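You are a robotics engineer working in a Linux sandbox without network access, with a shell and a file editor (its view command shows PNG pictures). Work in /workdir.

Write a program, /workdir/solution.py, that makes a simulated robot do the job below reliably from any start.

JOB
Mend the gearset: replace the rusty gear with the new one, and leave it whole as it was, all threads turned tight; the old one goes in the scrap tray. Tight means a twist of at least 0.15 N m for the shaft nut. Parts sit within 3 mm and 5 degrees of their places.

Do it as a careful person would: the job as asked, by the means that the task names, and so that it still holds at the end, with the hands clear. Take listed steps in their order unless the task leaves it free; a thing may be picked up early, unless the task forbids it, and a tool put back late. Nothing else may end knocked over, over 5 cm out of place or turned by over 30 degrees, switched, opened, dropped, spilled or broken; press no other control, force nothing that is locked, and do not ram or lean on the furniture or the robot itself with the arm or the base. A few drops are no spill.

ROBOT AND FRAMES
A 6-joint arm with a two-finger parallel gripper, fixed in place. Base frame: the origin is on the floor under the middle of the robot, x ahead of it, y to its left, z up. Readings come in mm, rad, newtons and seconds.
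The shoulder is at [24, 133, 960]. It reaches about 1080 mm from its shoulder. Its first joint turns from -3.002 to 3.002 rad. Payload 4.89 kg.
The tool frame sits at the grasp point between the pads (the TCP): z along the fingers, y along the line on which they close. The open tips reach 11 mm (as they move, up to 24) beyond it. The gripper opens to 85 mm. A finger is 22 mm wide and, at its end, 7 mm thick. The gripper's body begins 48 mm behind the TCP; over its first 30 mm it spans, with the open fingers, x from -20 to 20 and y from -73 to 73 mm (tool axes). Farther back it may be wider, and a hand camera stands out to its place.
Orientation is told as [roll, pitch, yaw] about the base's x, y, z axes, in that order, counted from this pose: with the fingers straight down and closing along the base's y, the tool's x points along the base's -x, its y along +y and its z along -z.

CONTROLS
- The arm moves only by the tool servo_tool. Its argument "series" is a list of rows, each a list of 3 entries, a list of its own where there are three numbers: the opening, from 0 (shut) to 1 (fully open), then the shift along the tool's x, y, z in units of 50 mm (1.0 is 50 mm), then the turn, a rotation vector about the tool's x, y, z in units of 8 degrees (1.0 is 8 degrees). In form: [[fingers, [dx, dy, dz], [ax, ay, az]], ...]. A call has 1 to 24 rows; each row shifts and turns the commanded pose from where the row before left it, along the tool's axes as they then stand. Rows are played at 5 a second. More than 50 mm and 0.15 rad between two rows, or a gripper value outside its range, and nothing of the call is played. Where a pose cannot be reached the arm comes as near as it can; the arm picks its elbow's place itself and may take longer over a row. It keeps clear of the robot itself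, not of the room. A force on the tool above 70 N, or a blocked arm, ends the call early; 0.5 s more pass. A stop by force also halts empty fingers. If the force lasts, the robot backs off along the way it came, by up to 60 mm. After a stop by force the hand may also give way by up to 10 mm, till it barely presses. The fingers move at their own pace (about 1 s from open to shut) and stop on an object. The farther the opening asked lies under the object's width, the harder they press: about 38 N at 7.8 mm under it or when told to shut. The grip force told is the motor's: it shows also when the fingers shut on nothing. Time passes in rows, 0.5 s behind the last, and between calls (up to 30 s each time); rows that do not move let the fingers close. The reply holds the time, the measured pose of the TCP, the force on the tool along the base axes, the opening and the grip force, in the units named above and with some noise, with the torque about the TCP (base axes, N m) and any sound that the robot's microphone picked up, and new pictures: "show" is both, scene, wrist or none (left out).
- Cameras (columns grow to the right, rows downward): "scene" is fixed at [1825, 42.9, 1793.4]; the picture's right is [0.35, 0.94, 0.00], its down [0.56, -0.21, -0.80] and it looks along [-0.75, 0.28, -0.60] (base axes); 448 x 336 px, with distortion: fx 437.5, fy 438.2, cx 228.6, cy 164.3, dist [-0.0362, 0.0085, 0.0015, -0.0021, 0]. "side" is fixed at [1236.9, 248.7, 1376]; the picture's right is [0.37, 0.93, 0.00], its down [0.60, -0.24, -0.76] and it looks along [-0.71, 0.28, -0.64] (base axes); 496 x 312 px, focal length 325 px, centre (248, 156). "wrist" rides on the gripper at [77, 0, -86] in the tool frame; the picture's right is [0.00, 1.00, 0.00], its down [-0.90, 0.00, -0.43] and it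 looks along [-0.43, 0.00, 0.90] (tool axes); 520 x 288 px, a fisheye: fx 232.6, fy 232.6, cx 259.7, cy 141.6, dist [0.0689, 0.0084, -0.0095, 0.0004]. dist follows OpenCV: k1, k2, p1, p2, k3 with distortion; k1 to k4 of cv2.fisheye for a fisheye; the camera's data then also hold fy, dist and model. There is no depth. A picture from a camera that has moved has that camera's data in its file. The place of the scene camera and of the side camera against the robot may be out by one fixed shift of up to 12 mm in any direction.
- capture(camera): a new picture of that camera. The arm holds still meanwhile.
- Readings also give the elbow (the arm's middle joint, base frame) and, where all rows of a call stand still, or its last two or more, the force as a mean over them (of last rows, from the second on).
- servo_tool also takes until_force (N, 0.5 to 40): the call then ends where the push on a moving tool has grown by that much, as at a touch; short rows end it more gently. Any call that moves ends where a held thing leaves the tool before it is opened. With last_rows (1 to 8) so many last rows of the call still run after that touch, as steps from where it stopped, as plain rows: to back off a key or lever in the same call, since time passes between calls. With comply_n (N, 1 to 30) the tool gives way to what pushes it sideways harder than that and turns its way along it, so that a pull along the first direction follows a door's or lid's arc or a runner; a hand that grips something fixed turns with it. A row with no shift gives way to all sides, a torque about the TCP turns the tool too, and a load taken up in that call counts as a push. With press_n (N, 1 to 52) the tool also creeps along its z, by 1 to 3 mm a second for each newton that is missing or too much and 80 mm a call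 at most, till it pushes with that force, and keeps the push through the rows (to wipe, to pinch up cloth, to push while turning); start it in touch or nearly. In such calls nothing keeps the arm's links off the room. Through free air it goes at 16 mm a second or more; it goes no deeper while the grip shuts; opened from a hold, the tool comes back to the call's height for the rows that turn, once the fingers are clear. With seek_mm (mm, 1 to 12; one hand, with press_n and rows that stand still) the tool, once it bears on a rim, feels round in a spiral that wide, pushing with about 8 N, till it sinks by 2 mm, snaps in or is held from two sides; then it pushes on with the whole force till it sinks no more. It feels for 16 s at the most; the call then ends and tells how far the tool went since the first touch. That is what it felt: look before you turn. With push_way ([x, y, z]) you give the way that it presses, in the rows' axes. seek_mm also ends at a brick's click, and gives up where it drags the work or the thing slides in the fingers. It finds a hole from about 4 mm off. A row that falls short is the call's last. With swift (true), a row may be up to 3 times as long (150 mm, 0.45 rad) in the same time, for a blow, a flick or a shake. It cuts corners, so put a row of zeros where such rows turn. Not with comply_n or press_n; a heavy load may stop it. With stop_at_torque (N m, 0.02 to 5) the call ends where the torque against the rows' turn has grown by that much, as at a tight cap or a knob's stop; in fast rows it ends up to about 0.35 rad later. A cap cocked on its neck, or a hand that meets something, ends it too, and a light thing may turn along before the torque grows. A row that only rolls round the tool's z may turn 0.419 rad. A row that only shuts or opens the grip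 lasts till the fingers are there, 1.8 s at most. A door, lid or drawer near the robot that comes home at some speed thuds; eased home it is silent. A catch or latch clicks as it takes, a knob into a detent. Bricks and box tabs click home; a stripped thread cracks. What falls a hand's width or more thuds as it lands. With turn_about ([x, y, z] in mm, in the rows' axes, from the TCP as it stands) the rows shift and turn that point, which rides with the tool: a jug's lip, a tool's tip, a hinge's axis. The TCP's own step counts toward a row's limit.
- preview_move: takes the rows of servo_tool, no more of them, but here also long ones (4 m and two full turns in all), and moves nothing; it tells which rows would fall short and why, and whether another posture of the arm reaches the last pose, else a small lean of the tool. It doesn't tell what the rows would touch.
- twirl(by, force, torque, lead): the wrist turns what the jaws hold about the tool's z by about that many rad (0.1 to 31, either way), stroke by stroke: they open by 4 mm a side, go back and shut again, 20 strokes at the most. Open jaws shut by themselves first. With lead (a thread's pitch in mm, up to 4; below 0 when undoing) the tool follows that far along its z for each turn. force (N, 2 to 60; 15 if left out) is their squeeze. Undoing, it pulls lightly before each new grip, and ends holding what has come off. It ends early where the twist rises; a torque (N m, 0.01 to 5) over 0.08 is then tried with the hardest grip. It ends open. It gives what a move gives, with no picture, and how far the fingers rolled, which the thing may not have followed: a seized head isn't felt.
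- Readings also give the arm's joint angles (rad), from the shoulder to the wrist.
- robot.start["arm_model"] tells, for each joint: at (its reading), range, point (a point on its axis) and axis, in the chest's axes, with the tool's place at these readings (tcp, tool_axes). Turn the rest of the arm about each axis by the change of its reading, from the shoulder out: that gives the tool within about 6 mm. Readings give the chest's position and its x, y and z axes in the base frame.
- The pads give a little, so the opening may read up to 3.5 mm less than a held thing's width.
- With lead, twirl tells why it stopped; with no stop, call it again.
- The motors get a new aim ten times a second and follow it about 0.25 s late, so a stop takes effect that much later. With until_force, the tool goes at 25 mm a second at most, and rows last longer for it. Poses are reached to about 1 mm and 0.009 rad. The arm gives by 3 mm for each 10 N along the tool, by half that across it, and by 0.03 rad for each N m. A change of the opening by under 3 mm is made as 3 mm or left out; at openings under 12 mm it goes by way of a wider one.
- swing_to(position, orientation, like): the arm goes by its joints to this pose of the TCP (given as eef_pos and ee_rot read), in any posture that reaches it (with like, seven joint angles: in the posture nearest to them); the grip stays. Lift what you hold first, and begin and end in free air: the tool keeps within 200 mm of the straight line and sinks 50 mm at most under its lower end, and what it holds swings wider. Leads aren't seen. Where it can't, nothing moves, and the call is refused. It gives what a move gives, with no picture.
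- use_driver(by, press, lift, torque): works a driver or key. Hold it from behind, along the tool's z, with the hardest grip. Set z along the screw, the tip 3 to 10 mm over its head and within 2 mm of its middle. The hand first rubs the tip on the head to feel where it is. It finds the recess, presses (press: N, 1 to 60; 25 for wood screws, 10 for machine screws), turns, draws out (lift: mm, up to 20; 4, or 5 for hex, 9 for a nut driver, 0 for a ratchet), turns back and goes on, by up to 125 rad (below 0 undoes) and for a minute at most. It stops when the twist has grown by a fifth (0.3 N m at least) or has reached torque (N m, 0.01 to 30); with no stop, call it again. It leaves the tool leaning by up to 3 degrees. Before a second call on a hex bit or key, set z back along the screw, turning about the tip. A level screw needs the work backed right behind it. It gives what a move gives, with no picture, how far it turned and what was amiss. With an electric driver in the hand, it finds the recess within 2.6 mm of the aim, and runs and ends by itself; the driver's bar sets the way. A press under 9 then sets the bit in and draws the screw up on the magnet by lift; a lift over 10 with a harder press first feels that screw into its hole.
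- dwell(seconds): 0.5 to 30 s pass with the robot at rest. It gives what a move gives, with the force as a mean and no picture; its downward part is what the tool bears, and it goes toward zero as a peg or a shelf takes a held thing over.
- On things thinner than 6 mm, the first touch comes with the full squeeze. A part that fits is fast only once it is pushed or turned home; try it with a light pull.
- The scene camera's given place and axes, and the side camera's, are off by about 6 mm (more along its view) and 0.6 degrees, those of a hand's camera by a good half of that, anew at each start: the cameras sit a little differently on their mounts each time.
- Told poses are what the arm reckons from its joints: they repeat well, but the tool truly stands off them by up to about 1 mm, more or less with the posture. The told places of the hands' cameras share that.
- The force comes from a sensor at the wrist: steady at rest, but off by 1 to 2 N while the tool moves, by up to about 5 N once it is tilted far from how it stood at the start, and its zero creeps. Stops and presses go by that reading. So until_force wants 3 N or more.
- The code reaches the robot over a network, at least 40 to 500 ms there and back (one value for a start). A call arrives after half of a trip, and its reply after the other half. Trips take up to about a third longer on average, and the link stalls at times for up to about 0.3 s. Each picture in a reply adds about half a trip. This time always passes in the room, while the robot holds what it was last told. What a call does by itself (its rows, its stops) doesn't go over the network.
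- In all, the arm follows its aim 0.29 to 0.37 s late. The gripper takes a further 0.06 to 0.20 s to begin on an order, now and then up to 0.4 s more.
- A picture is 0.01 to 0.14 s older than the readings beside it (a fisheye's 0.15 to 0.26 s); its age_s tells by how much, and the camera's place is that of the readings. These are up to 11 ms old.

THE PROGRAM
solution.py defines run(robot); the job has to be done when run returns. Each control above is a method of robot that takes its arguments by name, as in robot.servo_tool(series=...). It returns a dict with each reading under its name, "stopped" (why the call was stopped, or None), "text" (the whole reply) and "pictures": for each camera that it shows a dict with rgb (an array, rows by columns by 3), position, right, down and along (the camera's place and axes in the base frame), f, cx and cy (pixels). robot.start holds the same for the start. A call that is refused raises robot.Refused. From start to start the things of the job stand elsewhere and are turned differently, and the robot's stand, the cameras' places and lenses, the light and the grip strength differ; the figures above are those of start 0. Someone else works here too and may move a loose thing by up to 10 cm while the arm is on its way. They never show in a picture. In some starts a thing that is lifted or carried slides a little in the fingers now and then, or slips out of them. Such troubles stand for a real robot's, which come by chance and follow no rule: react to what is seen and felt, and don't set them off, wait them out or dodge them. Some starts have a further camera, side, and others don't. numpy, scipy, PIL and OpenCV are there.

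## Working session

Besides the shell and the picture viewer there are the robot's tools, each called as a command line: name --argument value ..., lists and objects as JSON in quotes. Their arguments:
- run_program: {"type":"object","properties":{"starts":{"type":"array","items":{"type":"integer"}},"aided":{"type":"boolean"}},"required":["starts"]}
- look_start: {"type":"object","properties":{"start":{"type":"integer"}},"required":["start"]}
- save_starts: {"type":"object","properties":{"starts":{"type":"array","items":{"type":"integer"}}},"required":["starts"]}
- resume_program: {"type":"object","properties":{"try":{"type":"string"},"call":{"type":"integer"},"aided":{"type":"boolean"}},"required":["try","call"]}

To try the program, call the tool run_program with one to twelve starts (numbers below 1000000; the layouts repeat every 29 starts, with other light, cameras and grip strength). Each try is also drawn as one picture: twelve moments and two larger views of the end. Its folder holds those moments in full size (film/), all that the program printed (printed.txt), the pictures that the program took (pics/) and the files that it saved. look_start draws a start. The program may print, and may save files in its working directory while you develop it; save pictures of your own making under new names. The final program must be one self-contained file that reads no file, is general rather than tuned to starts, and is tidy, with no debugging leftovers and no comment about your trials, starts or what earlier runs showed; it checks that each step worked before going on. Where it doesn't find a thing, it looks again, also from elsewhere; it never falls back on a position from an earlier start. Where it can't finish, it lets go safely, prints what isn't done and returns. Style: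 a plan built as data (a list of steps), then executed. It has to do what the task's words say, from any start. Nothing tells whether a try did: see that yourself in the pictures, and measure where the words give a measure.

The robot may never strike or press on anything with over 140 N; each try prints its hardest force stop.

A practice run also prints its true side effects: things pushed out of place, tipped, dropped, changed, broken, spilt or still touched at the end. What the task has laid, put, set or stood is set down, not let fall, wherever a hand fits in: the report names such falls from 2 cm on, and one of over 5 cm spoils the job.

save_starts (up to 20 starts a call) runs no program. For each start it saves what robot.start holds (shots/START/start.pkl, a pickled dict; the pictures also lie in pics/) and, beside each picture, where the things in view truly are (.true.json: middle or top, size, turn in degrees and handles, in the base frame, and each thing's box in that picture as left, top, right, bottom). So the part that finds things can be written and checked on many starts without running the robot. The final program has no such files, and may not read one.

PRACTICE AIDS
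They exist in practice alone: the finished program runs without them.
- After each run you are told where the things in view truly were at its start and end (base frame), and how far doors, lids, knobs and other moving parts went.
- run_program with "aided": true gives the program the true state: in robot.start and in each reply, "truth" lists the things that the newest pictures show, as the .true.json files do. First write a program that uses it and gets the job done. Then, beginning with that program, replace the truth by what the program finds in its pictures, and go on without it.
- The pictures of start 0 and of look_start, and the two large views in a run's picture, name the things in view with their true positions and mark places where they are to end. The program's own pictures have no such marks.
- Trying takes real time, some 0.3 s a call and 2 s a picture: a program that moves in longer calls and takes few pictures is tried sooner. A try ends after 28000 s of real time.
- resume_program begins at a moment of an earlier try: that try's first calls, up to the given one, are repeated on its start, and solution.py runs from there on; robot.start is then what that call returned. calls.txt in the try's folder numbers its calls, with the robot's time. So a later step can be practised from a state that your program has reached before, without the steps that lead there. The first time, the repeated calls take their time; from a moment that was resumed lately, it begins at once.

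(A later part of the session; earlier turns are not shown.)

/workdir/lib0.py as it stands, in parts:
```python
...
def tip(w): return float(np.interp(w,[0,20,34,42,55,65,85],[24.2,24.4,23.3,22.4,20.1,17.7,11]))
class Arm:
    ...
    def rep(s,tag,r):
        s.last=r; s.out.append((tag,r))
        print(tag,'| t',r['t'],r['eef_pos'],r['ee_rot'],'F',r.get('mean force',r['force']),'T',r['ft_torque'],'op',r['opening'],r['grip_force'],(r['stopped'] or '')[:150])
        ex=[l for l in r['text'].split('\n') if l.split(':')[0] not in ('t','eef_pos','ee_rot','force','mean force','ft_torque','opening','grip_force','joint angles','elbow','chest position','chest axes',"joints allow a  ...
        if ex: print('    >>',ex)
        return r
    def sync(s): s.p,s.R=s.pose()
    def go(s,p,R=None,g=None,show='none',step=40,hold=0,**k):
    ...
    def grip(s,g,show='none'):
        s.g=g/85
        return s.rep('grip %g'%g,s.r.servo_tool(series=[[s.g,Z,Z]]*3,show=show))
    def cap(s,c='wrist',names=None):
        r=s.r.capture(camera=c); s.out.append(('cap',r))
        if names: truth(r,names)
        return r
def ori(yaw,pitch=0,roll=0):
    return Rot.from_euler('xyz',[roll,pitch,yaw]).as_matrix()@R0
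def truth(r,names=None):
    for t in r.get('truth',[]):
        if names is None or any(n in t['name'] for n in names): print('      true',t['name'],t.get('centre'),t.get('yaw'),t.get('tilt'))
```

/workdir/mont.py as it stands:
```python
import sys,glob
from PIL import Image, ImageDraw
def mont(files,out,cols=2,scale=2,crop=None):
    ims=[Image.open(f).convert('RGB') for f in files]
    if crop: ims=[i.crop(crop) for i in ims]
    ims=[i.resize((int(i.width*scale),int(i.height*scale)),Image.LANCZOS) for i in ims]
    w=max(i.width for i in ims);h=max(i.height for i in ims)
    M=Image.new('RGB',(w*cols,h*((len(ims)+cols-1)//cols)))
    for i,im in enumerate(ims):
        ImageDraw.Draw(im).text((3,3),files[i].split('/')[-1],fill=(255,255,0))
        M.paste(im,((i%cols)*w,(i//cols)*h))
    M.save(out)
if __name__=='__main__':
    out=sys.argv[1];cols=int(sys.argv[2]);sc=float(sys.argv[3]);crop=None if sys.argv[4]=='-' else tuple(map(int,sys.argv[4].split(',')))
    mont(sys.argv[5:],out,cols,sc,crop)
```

```bash
cd /workdir; cut -c1-200 $(ls -d runs/* | tail -1)/printed.txt | head -100
```

```text
go [540.0, 470.0, 860.0] | t 424.6 [539.6, 470.3, 860.5] [0.0, -0.495, 1.573] F [1.6, 0.4, 0.9] T [-0.08, 0.22, 0.09] op 84.8 0.0 
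go [540.0, 440.0, 835.0] | t 425.8 [540.9, 439.7, 834.8] [0.0, -0.495, 1.571] F [1.7, 0.3, 1.4] T [-0.12, 0.24, 0.11] op 84.8 0.1 
go [540.0, 470.0, 880.0] | t 428.7 [539.7, 470.5, 879.8] [-0.005, 0.004, 0.302] F [0.7, 0.1, 0.4] T [-0.03, 0.11, 0.01] op 84.8 0.0 
go [565.0, 490.0, 880.0] | t 430.2 [565.2, 489.9, 880.2] [-0.003, -0.004, 0.002] F [0.9, 0.1, 0.3] T [-0.03, 0.16, 0.01] op 84.8 0.0 
go [565.0, 490.0, 860.0] | t 431.4 [564.6, 489.4, 860.3] [-0.003, -0.002, 0.004] F [0.8, 0.4, 0.4] T [-0.06, 0.13, 0.01] op 84.8 0.0 
go [540.0, 490.0, 880.0] | t 432.5 [540.0, 490.8, 879.7] [-0.002, -0.004, 0.004] F [0.9, 0.1, 0.0] T [-0.01, 0.14, 0.0] op 33.9 0.0 
go [540.0, 490.0, 842.9] | t 433.6 [540.1, 489.2, 842.8] [-0.003, -0.002, 0.004] F [0.7, 0.3, 0.5] T [-0.03, 0.12, 0.01] op 33.9 0.0 
go [540.0, 490.0, 827.9] | t 435.2 [539.8, 490.7, 828.0] [-0.003, -0.004, 0.004] F [0.6, 0.4, 0.4] T [-0.06, 0.1, 0.0] op 33.9 0.0 
grip 12 | t 437.1 [539.8, 490.7, 827.9] [-0.003, -0.004, 0.004] F [0.58, 0.43, 0.64] T [-0.1, 0.14, 0.0] op 22.1 35.0 
go [539.8, 490.7, 838.0] | t 439.3 [539.7, 489.8, 838.3] [-0.003, -0.004, 0.004] F [0.69, 0.29, -1.16] T [-0.08, 0.08, 0.0] op 22.1 34.7 
go [540.0, 490.0, 859.4] | t 441.4 [540.0, 490.6, 858.9] [-0.003, -0.004, 0.004] F [0.64, 0.49, -1.29] T [-0.05, 0.1, 0.02] op 22.1 34.8 
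      true bridge plate [540.0, 491.0, 836.0] 0.0 0
go [540.0, 490.0, 880.0] | t 442.6 [540.8, 489.9, 880.1] [-0.002, -0.004, 0.004] F [0.4, 0.3, -1.2] T [-0.05, 0.08, 0.01] op 22.1 35.0 
go [570.0, 370.0, 880.0] | t 444.1 [569.3, 369.6, 880.9] [-0.003, -0.004, 0.004] F [0.8, 0.5, -1.1] T [-0.06, 0.13, 0.01] op 22.1 34.3 
go [570.0, 370.0, 754.9] | t 445.9 [570.8, 370.2, 754.3] [-0.002, -0.004, 0.004] F [0.5, 0.3, -0.8] T [-0.06, 0.1, 0.02] op 22.1 34.5 
go [570.0, 370.0, 740.4] | t 447.5 [570.3, 370.0, 746.8] [-0.003, -0.004, 0.004] F [0.0, 0.0, 0.7] T [-0.03, 0.04, 0.01] op 22.1 34.0 stopped in row 5: the force on the tool changed by as much as was 
grip 34 | t 449.1 [570.3, 370.0, 746.8] [-0.003, -0.004, 0.004] F [0.32, 0.31, 0.67] T [-0.06, 0.06, 0.02] op 34.4 0.1 
go [570.3, 370.0, 776.8] | t 450.2 [570.4, 370.0, 776.7] [-0.003, -0.004, 0.004] F [0.8, 0.3, 0.0] T [-0.06, 0.14, -0.01] op 34.4 0.0 
      true bridge plate [570.0, 370.0, 725.0] 0.0 0
go [570.0, 370.0, 880.0] | t 451.7 [569.7, 370.7, 879.9] [-0.003, -0.004, 0.004] F [0.6, 0.6, 0.0] T [-0.1, 0.11, -0.01] op 34.4 0.1 
go [515.0, 490.0, 880.0] | t 453.5 [514.8, 489.9, 879.6] [-0.003, -0.004, 0.004] F [0.7, 0.0, 0.0] T [-0.01, 0.13, 0.01] op 49.3 0.1 
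go [515.0, 490.0, 829.7] | t 454.8 [515.0, 489.0, 829.5] [-0.003, -0.004, 0.004] F [0.9, 0.2, 0.5] T [-0.04, 0.15, 0.01] op 49.3 0.1 
go [515.0, 490.0, 814.7] | t 456.4 [515.1, 490.0, 815.0] [-0.003, -0.004, 0.004] F [0.6, 0.5, 0.8] T [-0.09, 0.12, 0.01] op 49.3 0.0 
grip 27 | t 458.3 [515.1, 490.0, 815.1] [-0.003, -0.005, 0.004] F [1.93, 0.1, 0.7] T [-0.01, 0.02, 0.03] op 34.7 36.8 
go [515.1, 490.0, 825.0] | t 460.4 [514.9, 489.9, 824.8] [-0.003, -0.004, 0.004] F [1.22, 0.58, -3.48] T [-0.04, 0.16, 0.01] op 34.7 36.6 
go [515.0, 490.0, 858.2] | t 462.8 [514.6, 489.9, 857.7] [-0.003, -0.004, 0.004] F [0.67, 0.4, -0.51] T [-0.07, 0.15, 0.0] op 34.7 36.5 
      true ball bearing [515.0, 490.0, 838.0] 0.0 0
      true ball bearing [565.0, 490.0, 795.0] 0.0 0
go [515.0, 490.0, 880.0] | t 463.9 [515.3, 490.5, 880.1] [-0.003, -0.004, 0.004] F [1.0, 0.6, -0.9] T [-0.09, 0.16, 0.01] op 34.7 36.5 
go [630.0, 370.0, 880.0] | t 465.9 [630.2, 370.3, 880.7] [-0.003, -0.004, 0.004] F [0.4, 0.8, -0.4] T [-0.12, 0.08, 0.01] op 34.7 36.6 
go [630.0, 370.0, 753.7] | t 467.6 [631.2, 369.8, 753.7] [-0.003, -0.004, 0.004] F [0.6, 1.1, 0.1] T [-0.15, 0.12, 0.01] op 34.7 36.6 
go [630.0, 370.0, 739.2] | t 469.2 [630.5, 370.0, 746.0] [-0.003, -0.004, 0.004] F [0.7, 0.2, 0.4] T [-0.04, 0.07, 0.01] op 34.7 36.7 stopped in row 5: the force on the tool changed by as much as was 
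grip 49 | t 471.0 [630.5, 370.0, 746.0] [-0.003, -0.005, 0.004] F [0.61, 0.25, 0.44] T [-0.07, 0.08, 0.02] op 48.8 0.1 
go [630.5, 370.0, 776.0] | t 472.1 [630.1, 370.0, 776.1] [-0.003, -0.005, 0.004] F [0.5, 0.4, -0.2] T [-0.06, 0.09, 0.02] op 49.3 0.1 
      true ball bearing [630.0, 370.0, 726.0] 0.0 0
      true ball bearing [565.0, 490.0, 795.0] 0.0 0
go [630.0, 370.0, 880.0] | t 473.7 [629.6, 369.7, 879.4] [-0.003, -0.004, 0.004] F [0.5, 0.4, 0.1] T [-0.06, 0.1, 0.01] op 49.3 0.1 
go [565.0, 490.0, 880.0] | t 475.4 [564.4, 490.2, 879.5] [-0.003, -0.005, 0.004] F [0.9, 0.2, 0.4] T [-0.03, 0.15, 0.0] op 48.8 0.0 
go [565.0, 490.0, 829.7] | t 476.7 [565.5, 489.7, 830.0] [-0.003, -0.004, 0.004] F [0.7, 0.4, 0.5] T [-0.07, 0.13, 0.01] op 48.8 0.0 
go [565.0, 490.0, 814.7] | t 478.3 [564.3, 490.1, 815.1] [-0.003, -0.004, 0.004] F [0.5, 0.7, 0.6] T [-0.1, 0.08, 0.02] op 48.8 0.0 
grip 27 | t 480.7 [565.2, 489.8, 815.2] [-0.003, -0.004, 0.004] F [0.4, 0.74, 0.74] T [-0.12, 0.14, 0.01] op 34.7 37.0 
go [564.3, 490.1, 825.1] | t 482.9 [565.3, 489.7, 824.1] [-0.003, -0.004, 0.004] F [0.57, 0.54, -1.16] T [-0.09, 0.14, 0.01] op 34.7 36.9 
go [565.0, 490.0, 858.2] | t 485.2 [564.4, 490.6, 858.7] [-0.003, -0.004, 0.004] F [0.79, 0.43, -0.73] T [-0.09, 0.14, -0.01] op 34.7 36.6 
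      true ball bearing [630.0, 370.0, 726.0] 0.0 0
      true ball bearing [564.0, 491.0, 839.0] 0.0 0
go [565.0, 490.0, 880.0] | t 486.3 [565.0, 489.8, 880.3] [-0.003, -0.004, 0.004] F [0.5, 0.7, -0.7] T [-0.1, 0.09, 0.0] op 34.7 37.4 
go [690.0, 370.0, 880.0] | t 488.4 [690.5, 370.9, 879.9] [-0.003, -0.004, 0.004] F [0.3, 0.2, -0.5] T [-0.04, 0.08, 0.01] op 34.7 37.0 
go [690.0, 370.0, 753.7] | t 490.1 [690.2, 369.3, 753.5] [-0.003, -0.004, 0.004] F [0.3, 0.3, 0.0] T [-0.05, 0.07, 0.01] op 34.7 37.0 
go [690.0, 370.0, 739.2] | t 491.8 [690.4, 369.5, 746.1] [-0.003, -0.005, 0.004] F [0.9, 0.6, 0.9] T [-0.1, 0.14, 0.02] op 34.7 37.4 stopped in row 5: the force on the tool changed by as much as was a
grip 49 | t 493.5 [690.4, 369.5, 746.1] [-0.003, -0.004, 0.004] F [0.6, 0.55, 0.58] T [-0.11, 0.13, 0.01] op 48.8 0.1 
go [690.4, 369.5, 776.1] | t 494.6 [690.5, 369.5, 776.5] [-0.003, -0.005, 0.004] F [0.8, 0.3, 0.1] T [-0.06, 0.12, 0.0] op 49.3 0.0 
      true ball bearing [630.0, 370.0, 726.0] 0.0 0
      true ball bearing [690.0, 369.0, 726.0] 0.0 0
go [690.0, 370.0, 880.0] | t 496.2 [689.3, 370.5, 880.1] [-0.003, -0.005, 0.004] F [0.7, 0.6, -0.2] T [-0.12, 0.13, 0.0] op 49.3 0.1 
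go [515.0, 490.0, 880.0] | t 498.3 [514.4, 489.7, 879.1] [-0.003, -0.005, 0.004] F [0.8, 0.4, 0.3] T [-0.06, 0.13, -0.01] op 57.3 0.0 
go [515.0, 490.0, 812.7] | t 499.6 [515.4, 489.4, 813.0] [-0.003, -0.004, 0.004] F [0.7, 0.6, 0.3] T [-0.1, 0.12, 0.01] op 56.8 0.0 
go [515.0, 490.0, 797.7] | t 501.2 [514.6, 489.9, 797.7] [-0.003, -0.004, 0.004] F [0.9, 0.4, 0.5] T [-0.08, 0.14, 0.02] op 56.8 0.1 
grip 35 | t 503.1 [514.6, 489.9, 797.8] [-0.003, -0.004, 0.004] F [0.86, 0.25, 0.51] T [-0.05, 0.14, 0.02] op 42.9 37.1 
go [514.6, 489.9, 807.7] | t 505.3 [514.7, 490.4, 807.0] [-0.003, -0.004, 0.004] F [0.83, 0.7, -1.49] T [-0.13, 0.15, 0.0] op 42.9 36.7 
go [515.0, 490.0, 857.2] | t 508.0 [514.6, 490.2, 857.8] [-0.003, -0.004, 0.004] F [0.5, 0.56, -1.05] T [-0.07, 0.12, 0.0] op 42.9 36.9 
      true small black gear [515.0, 490.0, 841.0] 0.0 0
go [515.0, 490.0, 880.0] | t 509.2 [515.3, 489.1, 880.0] [-0.003, -0.004, 0.004] F [0.8, 0.5, -1.2] T [-0.09, 0.14, 0.0] op 42.9 37.2 
go [460.0, 305.0, 880.0] | t 511.1 [460.9, 305.2, 880.4] [-0.003, -0.005, 0.004] F [0.6, 0.8, -0.9] T [-0.13, 0.1, 0.0] op 42.9 36.7 
go [460.0, 305.0, 752.7] | t 512.8 [459.7, 304.9, 752.9] [-0.003, -0.005, 0.004] F [0.6, 0.7, -1.0] T [-0.1, 0.11, 0.01] op 42.9 36.4 
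go [460.0, 305.0, 738.2] | t 514.5 [460.6, 304.8, 744.7] [-0.003, -0.005, 0.004] F [1.0, 0.8, 0.8] T [-0.12, 0.12, 0.01] op 42.9 37.3 stopped in row 5: the force on the tool changed by as much as was 
grip 57 | t 516.2 [460.6, 304.8, 744.7] [-0.003, -0.005, 0.004] F [0.81, 0.76, 0.26] T [-0.13, 0.12, 0.0] op 57.3 0.1 
go [460.6, 304.8, 774.7] | t 517.3 [460.3, 304.7, 774.6] [-0.003, -0.005, 0.004] F [0.4, 0.5, -0.5] T [-0.09, 0.07, -0.01] op 57.3 0.1 
      true small black gear [461.0, 305.0, 728.0] 0.0 0
go [460.0, 305.0, 880.0] | t 518.9 [459.3, 305.0, 879.8] [-0.002, -0.005, 0.004] F [0.7, 0.6, -0.1] T [-0.1, 0.11, 0.0] op 57.3 0.1 
go [565.0, 490.0, 880.0] | t 521.0 [564.9, 491.5, 879.4] [-0.003, -0.004, 0.004] F [1.0, 0.3, 0.0] T [-0.06, 0.16, 0.01] op 69.1 0.0 
go [565.0, 490.0, 810.6] | t 522.3 [565.1, 489.4, 810.8] [-0.003, -0.005, 0.004] F [0.8, 0.9, 0.3] T [-0.14, 0.13, 0.01] op 69.1 0.1 
go [565.0, 490.0, 795.6] | t 523.9 [565.8, 490.3, 795.2] [-0.003, -0.005, 0.004] F [0.7, 0.4, 0.5] T [-0.07, 0.12, 0.0] op 69.1 0.0 
grip 47 | t 525.8 [565.8, 490.3, 795.1] [-0.005, -0.005, 0.004] F [0.52, 0.48, 0.64] T [-0.1, 0.1, 0.0] op 54.7 37.8 
go [565.8, 490.3, 805.2] | t 528.0 [565.3, 489.9, 805.4] [-0.003, -0.005, 0.004] F [0.51, 0.59, -2.59] T [-0.09, 0.1, 0.02] op 54.7 37.4 
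go [565.0, 490.0, 855.1] | t 530.7 [564.6, 490.1, 855.1] [-0.003, -0.005, 0.004] F [0.71, 0.35, -2.32] T [-0.06, 0.14, -0.01] op 54.7 37.3 
      true large black gear [564.0, 490.0, 841.0] 0.0 0
go [565.0, 490.0, 880.0] | t 531.9 [565.2, 490.2, 880.0] [-0.003, -0.005, 0.004] F [0.7, 1.0, -2.5] T [-0.15, 0.12, -0.01] op 54.7 37.4 
go [540.0, 305.0, 880.0] | t 533.8 [541.1, 304.8, 880.4] [-0.003, -0.005, 0.004] F [0.9, 1.1, -2.1] T [-0.17, 0.15, 0.0] op 54.7 37.5 
go [540.0, 305.0, 750.6] | t 535.5 [540.0, 305.1, 750.7] [-0.003, -0.005, 0.004] F [1.1, 0.8, -1.8] T [-0.13, 0.17, 0.01] op 54.7 37.5 
go [540.0, 305.0, 736.1] | t 537.1 [540.1, 304.9, 742.3] [-0.003, -0.005, 0.004] F [0.5, 0.9, -1.8] T [-0.15, 0.1, 0.02] op 54.7 37.4 stopped in row 5: the force on the tool changed by as much as was 
grip 69 | t 538.8 [540.1, 304.9, 742.3] [-0.003, -0.005, 0.004] F [0.47, 0.59, 0.13] T [-0.08, 0.07, 0.01] op 69.6 0.1 
go [540.1, 304.9, 772.3] | t 540.0 [540.0, 305.1, 772.3] [-0.003, -0.005, 0.004] F [0.4, 0.6, -0.4] T [-0.1, 0.08, -0.01] op 69.6 0.1 
      true large black gear [540.0, 305.0, 728.0] 0.0 0
go [540.0, 305.0, 880.0] | t 541.5 [539.5, 305.4, 880.2] [-0.003, -0.005, 0.004] F [0.6, 0.7, 0.1] T [-0.11, 0.1, 0.0] op 69.6 0.0 
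go [515.0, 490.0, 880.0] | t 543.5 [514.7, 489.6, 879.3] [-0.005, -0.005, 0.004] F [0.7, 0.2, 0.2] T [-0.03, 0.11, 0.0] op 56.3 0.0 
go [515.0, 490.0, 800.9] | t 544.8 [515.1, 490.0, 800.8] [-0.005, -0.004, 0.004] F [0.6, 0.8, 1.0] T [-0.14, 0.12, 0.01] op 56.3 0.0 
go [515.0, 490.0, 785.9] | t 546.3 [515.3, 489.9, 786.3] [-0.003, -0.005, 0.004] F [0.7, 1.0, 0.4] T [-0.16, 0.13, 0.02] op 56.3 0.0 
grip 34 | t 548.3 [515.3, 489.8, 786.3] [-0.003, -0.005, 0.004] F [0.7, 0.75, 0.49] T [-0.17, 0.13, 0.02] op 41.9 36.7 
go [515.3, 489.9, 796.3] | t 550.4 [514.9, 489.6, 795.9] [-0.003, -0.005, 0.004] F [1.02, 0.8, -0.84] T [-0.11, 0.13, 0.0] op 41.9 36.9 
go [515.0, 490.0, 857.4] | t 553.5 [515.0, 489.7, 857.3] [-0.003, -0.005, 0.004] F [0.62, 0.66, -0.9] T [-0.1, 0.12, 0.01] op 41.9 36.8 
      true brass synchro ring [515.0, 490.0, 838.0] 0.0 0
      true ball bearing [630.0, 370.0, 726.0] 0.0 0
      true ball bearing [690.0, 369.0, 726.0] 0.0 0
go [515.0, 490.0, 880.0] | t 554.7 [514.3, 490.1, 880.7] [-0.003, -0.005, 0.004] F [0.5, 0.8, -1.2] T [-0.13, 0.09, 0.0] op 41.9 37.0 
go [620.0, 305.0, 880.0] | t 556.8 [621.7, 305.1, 880.6] [-0.003, -0.005, 0.004] F [0.4, 0.7, -0.5] T [-0.13, 0.07, 0.0] op 41.9 36.9 
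go [620.0, 305.0, 752.9] | t 558.6 [620.1, 305.0, 753.0] [-0.003, -0.005, 0.004] F [0.7, 0.6, -0.5] T [-0.09, 0.11, 0.02] op 41.9 37.4 
go [620.0, 305.0, 738.4] | t 560.1 [619.9, 304.9, 745.3] [-0.003, -0.005, 0.004] F [1.2, 0.9, 1.3] T [-0.11, 0.14, -0.01] op 41.9 37.0 stopped in row 5: the force on the tool changed by as much as was
grip 56 | t 561.8 [619.9, 304.9, 745.3] [-0.003, -0.005, 0.004] F [0.77, 0.66, 0.78] T [-0.1, 0.14, 0.0] op 56.0 0.0 
go [619.9, 304.9, 775.3] | t 563.0 [620.0, 304.8, 775.7] [-0.003, -0.005, 0.004] F [0.8, 0.8, -0.3] T [-0.12, 0.13, 0.0] op 56.0 0.0 
      true brass synchro ring [620.0, 305.0, 726.0] 0.0 0
```

```bash
cd /workdir; cut -c1-250 runs/007_start0/printed.txt | sed -n 100,112p; ls runs/007_start0/pics/*wrist.png | wc -l; python3 mont.py v/a.png 6 1.5 150,30,370,270 $(ls runs/007_start0/pics/*wrist.png | tail -33| head -30);  python3 mont.py v/b.png 2 1.9 - $(ls runs/007_start0/pics/*wrist.png | tail -4)
```

```text
      true brass synchro ring [620.0, 305.0, 726.0] 0.0 0
      true ball bearing [630.0, 370.0, 726.0] 0.0 0
      true ball bearing [690.0, 369.0, 726.0] 0.0 0
go [620.0, 305.0, 880.0] | t 564.5 [619.3, 305.6, 880.2] [-0.003, -0.005, 0.004] F [0.6, 1.0, 0.3] T [-0.15, 0.1, 0.01] op 56.0 0.1 
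go [515.0, 490.0, 880.0] | t 566.7 [514.4, 490.0, 878.4] [-0.005, -0.005, 0.004] F [1.0, 0.5, 0.0] T [-0.07, 0.16, 0.02] op 71.2 0.1 
go [515.0, 490.0, 782.1] | t 568.2 [514.8, 490.0, 782.6] [-0.005, -0.005, 0.004] F [0.8, 0.5, 0.3] T [-0.09, 0.13, 0.02] op 71.2 0.1 
go [515.0, 490.0, 767.1] | t 569.9 [516.1, 489.8, 771.7] [-0.003, -0.005, 0.004] F [0.9, 0.4, 0.4] T [-0.08, 0.15, 0.01] op 71.2 0.2 stopped in row 4: the force on the tool changed by as much as was asked; the commanded pose now lies on the row's lin
grip 49 | t 571.8 [515.6, 489.9, 771.8] [-0.003, -0.005, 0.004] F [1.33, 0.14, 0.49] T [-0.07, 0.16, 0.02] op 56.8 37.4 
go [516.1, 489.8, 781.7] | t 574.0 [515.7, 489.5, 780.7] [-0.003, -0.005, 0.004] F [0.79, 0.61, -3.02] T [-0.09, 0.11, 0.0] op 56.8 37.0 
go [515.0, 490.0, 854.6] | t 577.3 [514.7, 491.0, 855.8] [-0.003, -0.005, 0.004] F [0.74, 0.57, -2.93] T [-0.08, 0.12, 0.01] op 56.8 37.0 
      true rusty gear [514.0, 491.0, 837.0] 0.0 0
go [515.0, 490.0, 880.0] | t 578.5 [514.5, 490.1, 879.9] [-0.003, -0.005, 0.004] F [1.1, 0.8, -2.6] T [-0.13, 0.15, 0.0] op 56.8 37.5 
go [700.0, 305.0, 880.0] | t 580.8 [701.2, 305.2, 880.4] [-0.002, 0.0, 0.004] F [0.6, 1.0, -2.9] T [-0.15, 0.09, 0.02] op 56.8 37.7 
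35
```

View /workdir/v/a.png

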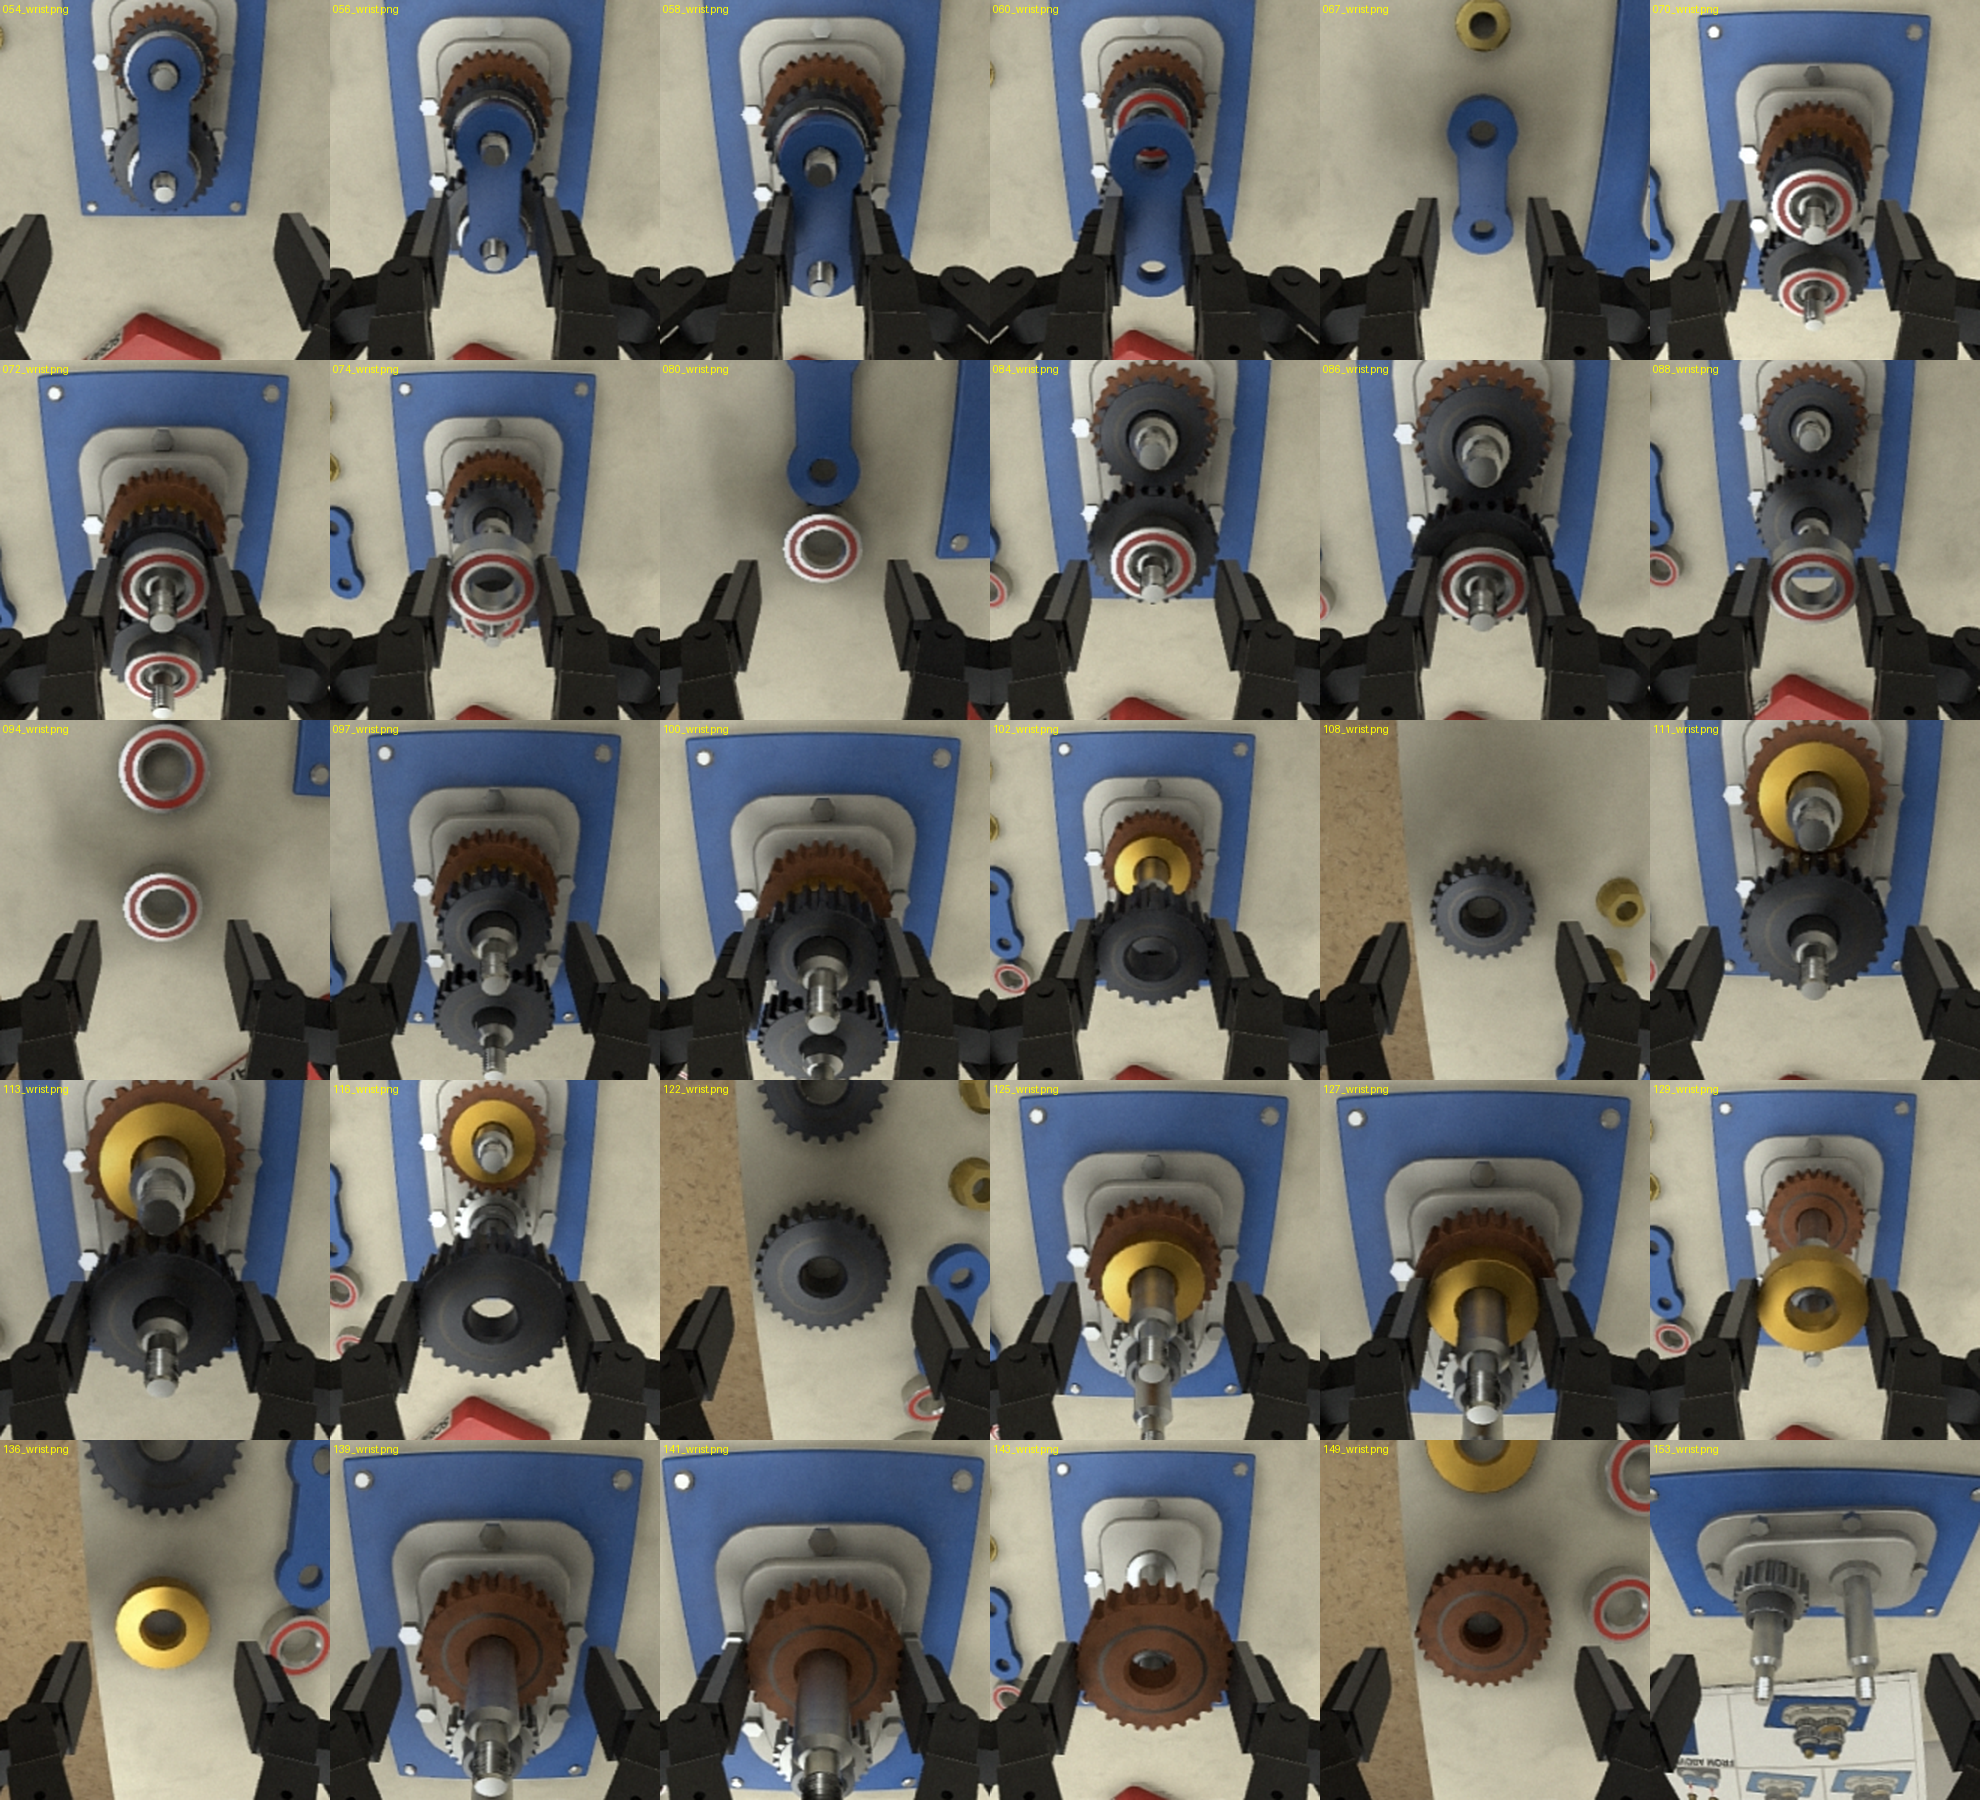

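View /workdir/v/b.png

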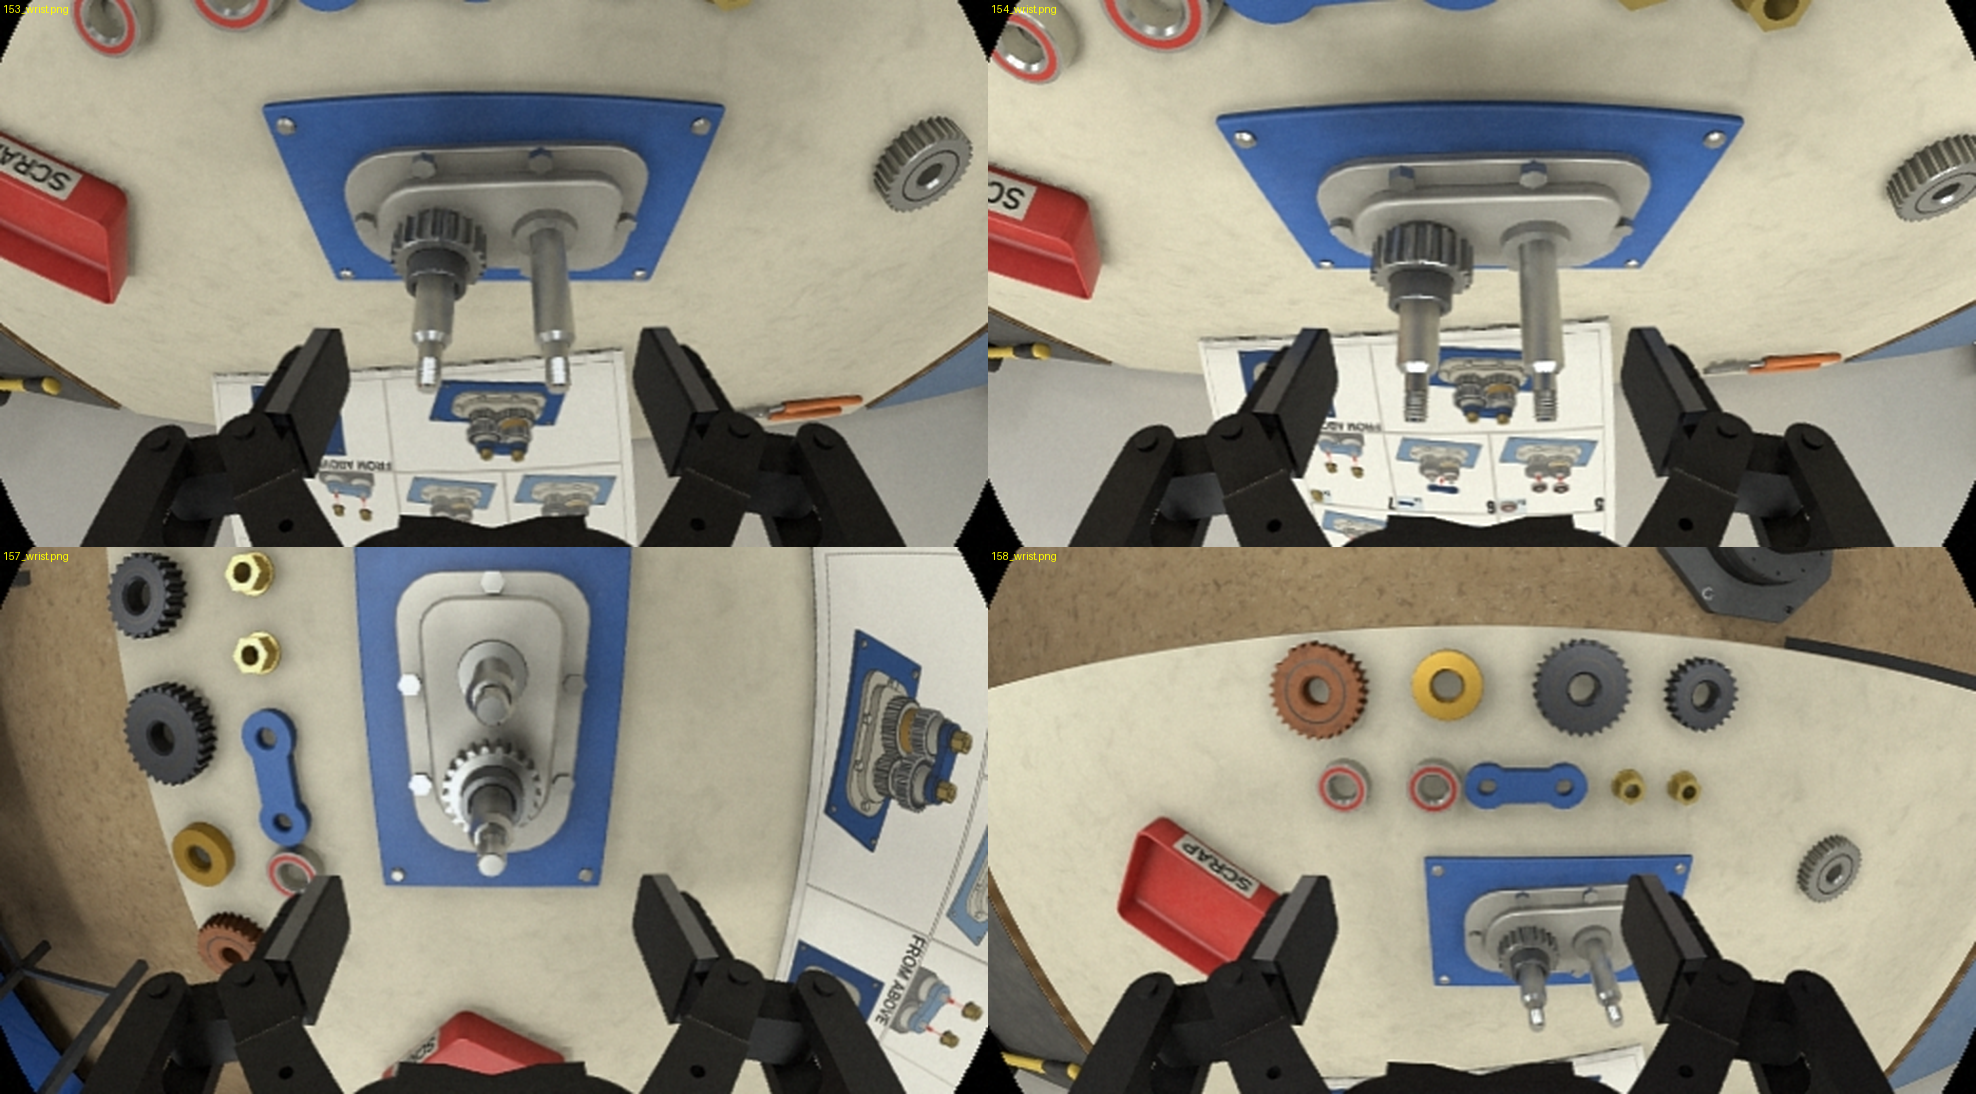

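```bash
cd /workdir; cat lib0.py > solution.py; cat >> solution.py <<'E'
def run(robot):
  try:
    a=Arm(robot); R=ori(0)
    a.go([600,340,880],R)
    parts=[('new',515,57,745,8.5,(301,440)),('ring',515,42,761,2.5,(620,305)),('small black',515,43,773,2.5,(460.5,305)),('large black',565,55,773,2.5,(540,305)),
      ('bearing',515,35,789,2.5,(630,370)),('bearing',565,35,789,2.5,(690,369.5)),('bridge',540,22,801,2.5,(570,370))]
    for n,x,w,z0,gz,park in parts:
        a.go([*park,880],R,g=min(85,w+14))
        a.go([*park,720+gz+tip(w)+15]); a.go([*park,720+gz+tip(w)],step=4,until_force=5)
        a.grip(w-8); a.go([*park,880]); a.go([x,490,880]); 
        a.go([x,490,819+gz+tip(w)+6],hold=3,show='wrist'); truth(a.last,[n])
        a.go([x,490,z0+gz+tip(w)-3],step=4,until_force=8)
        print('   gap',a.p[2]-(z0+gz+tip(w)))
        a.grip(min(85,w+14)); a.go([x,490,880],show='wrist'); truth(a.last,[n])
    park=(460,370); x=515
    a.go([*park,880],R,g=36); a.go([*park,765]); a.go([*park,749],step=4,until_force=5); a.grip(11); a.go([*park,880]); a.go([x,490,880]);
    a.go([x,490,856],hold=3,show='wrist'); truth(a.last,['nut'])
    a.go([x,490,840],step=2,until_force=5,show='wrist'); truth(a.last,['nut'])
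    for i in range(8):
        r=a.rep('twirl',robot.twirl(by=6.28 if i==0 else 31,force=30,lead=1.5,torque=0.4)); a.sync()
        a.cap(names=['nut'])
        if r['stopped']: break
  finally:
    pickle.dump(a.out,open('out.pkl','wb'))
E
```

```text
(no output)
```

resume_program --try "007_start0" --call 103 --aided true

```text
start 0: the program ran to its end; ended at 708 s after 81 calls; force stops 0; side effects: gc plate is still touched; picture: runs/008_start0/film.png
truly, at the start (base frame, mm): small silver gear middle [565.0, 490.0, 753.0], turned 0.0 degrees; new gear middle [301.0, 440.0, 728.0], turned 82.0 degrees; brass synchro ring middle [515.0, 490.0, 767.0], turned 0.0 degrees; large black gear middle [565.0, 490.0, 781.0], turned 0.0 degrees; small black gear middle [515.0, 490.0, 781.0], turned 0.0 degrees; ball bearing middle [515.0, 490.0, 795.0], turned 0.0 degrees; ball bearing middle [565.0, 490.0, 795.0], turned 0.0 degrees; bridge plate middle [540.0, 490.0, 805.0], turned 0.0 degrees; shaft nut middle [515.0, 490.0, 816.0], turned 0.0 degrees; shaft nut middle [565.0, 490.0, 816.0], turned 0.0 degrees; rusty gear middle [515.0, 490.0, 753.0], turned 0.0 degrees; scrap top [833.0, 472.0, 724.0], turned -38.0 degrees
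truly, at the end (base frame, mm): small silver gear middle [565.0, 490.0, 753.0], turned 0.0 degrees; new gear middle [515.0, 490.0, 797.0], turned 82.0 degrees; gear spacer middle [565.0, 490.0, 767.0], turned 0.0 degrees; large black gear middle [563.0, 307.0, 728.0], turned 0.0 degrees; small black gear middle [515.0, 490.0, 781.0], turned 0.0 degrees; ball bearing middle [513.0, 490.0, 811.0], turned -4.0 degrees; ball bearing middle [691.0, 360.0, 726.0], turned -4.0 degrees; bridge plate middle [541.0, 489.0, 819.0], turned 2.0 degrees; shaft nut middle [634.0, 629.0, 730.0], turned 133.0 degrees; shaft nut middle [501.0, 370.0, 726.0], turned 177.0 degrees; rusty gear middle [515.0, 490.0, 753.0], turned 0.0 degrees; scrap top [833.0, 472.0, 724.0], turned -38.0 degrees; gearset leaflet middle [620.0, 790.0, 853.0], turned 11.0 degrees; scrap tray middle [833.0, 472.0, 735.0], turned -38.0 degrees
, -0.007, 0.005] F [0.73, 0.65, -0.79] T [-0.06, 0.13, 0.01] op 22.1 37.0 
      true bridge plate [540.0, 490.0, 830.0] 0.0 0
go [540.0, 490.0, 824.7] | t 659.4 [540.5, 489.6, 843.6] [-0.003, -0.005, 0.005] F [0.4, 0.6, 1.2] T [-0.1, 0.12, 0.02] op 22.1 37.2 stopped in row 5: the force on the tool changed by as much as was asked; the commanded pose now lies on the row's line, as far along as the tool got
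   gap 15.85714285714289
grip 36 | t 661.1 [540.5, 489.6, 843.6] [-0.003, -0.005, 0.005] F [0.73, 0.64, 0.54] T [-0.14, 0.13, 0.01] op 36.5 0.0 
go [540.0, 490.0, 880.0] | t 662.2 [539.3, 490.1, 880.1] [-0.003, -0.007, 0.005] F [0.3, 0.6, -0.2] T [-0.11, 0.05, 0.0] op 36.5 0.1 
      true bridge plate [541.0, 490.0, 819.0] -1.0 17
go [460.0, 370.0, 880.0] | t 664.0 [460.8, 369.6, 880.1] [-0.003, -0.007, 0.005] F [0.9, 1.1, 0.1] T [-0.16, 0.15, 0.02] op 36.5 0.1 
go [460.0, 370.0, 765.0] | t 665.5 [460.2, 369.5, 765.0] [-0.004, -0.005, 0.006] F [0.8, 0.7, 0.3] T [-0.11, 0.12, 0.0] op 36.5 0.0 
go [460.0, 370.0, 749.0] | t 667.2 [460.7, 370.5, 749.5] [-0.003, -0.007, 0.005] F [1.2, 0.8, 0.2] T [-0.14, 0.18, 0.01] op 36.5 0.0 
grip 11 | t 669.2 [460.7, 370.5, 749.4] [-0.003, -0.007, 0.005] F [0.83, 0.71, 0.36] T [-0.1, 0.13, 0.01] op 19.5 37.4 
go [460.0, 370.0, 880.0] | t 670.9 [459.2, 370.4, 879.3] [-0.003, -0.007, 0.005] F [0.8, 0.6, 0.1] T [-0.09, 0.14, -0.02] op 19.5 37.9 
go [515.0, 490.0, 880.0] | t 672.6 [514.1, 490.4, 879.8] [-0.003, -0.007, 0.005] F [0.9, 0.4, 0.2] T [-0.06, 0.15, 0.02] op 19.5 37.6 
go [515.0, 490.0, 856.0] | t 674.4 [515.3, 489.6, 856.1] [-0.004, -0.005, 0.005] F [0.67, 0.66, 0.89] T [-0.1, 0.13, 0.01] op 19.5 37.8 
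      true shaft nut [515.0, 490.0, 833.0] 175.0 1
      true shaft nut [501.0, 370.0, 726.0] 177.0 0
go [515.0, 490.0, 840.0] | t 675.7 [515.2, 489.5, 855.3] [-0.004, -0.005, 0.005] F [0.5, 0.9, 0.9] T [-0.11, 0.11, 0.01] op 19.5 37.3 stopped in row 4: the force on the tool changed by as much as was asked; the commanded pose now lies on the row's line, as far along as the tool got
      true shaft nut [515.0, 490.0, 833.0] 175.0 1
      true shaft nut [501.0, 370.0, 726.0] 177.0 0
twirl | t 707.4 [509.0, 492.4, 857.5] [-0.012, -0.007, 1.052] F [1.0, 0.2, 0.4] T [-0.05, 0.14, 0.01] op 0.0 30.7 the grip shut on nothing
    >> ['heard: thud', 'fingers rolled: 5.236', 'strokes: 3', 'stopped: the grip shut on nothing']
      true shaft nut [634.0, 629.0, 730.0] 133.0 103
      true shaft nut [501.0, 370.0, 726.0] 177.0 0
```

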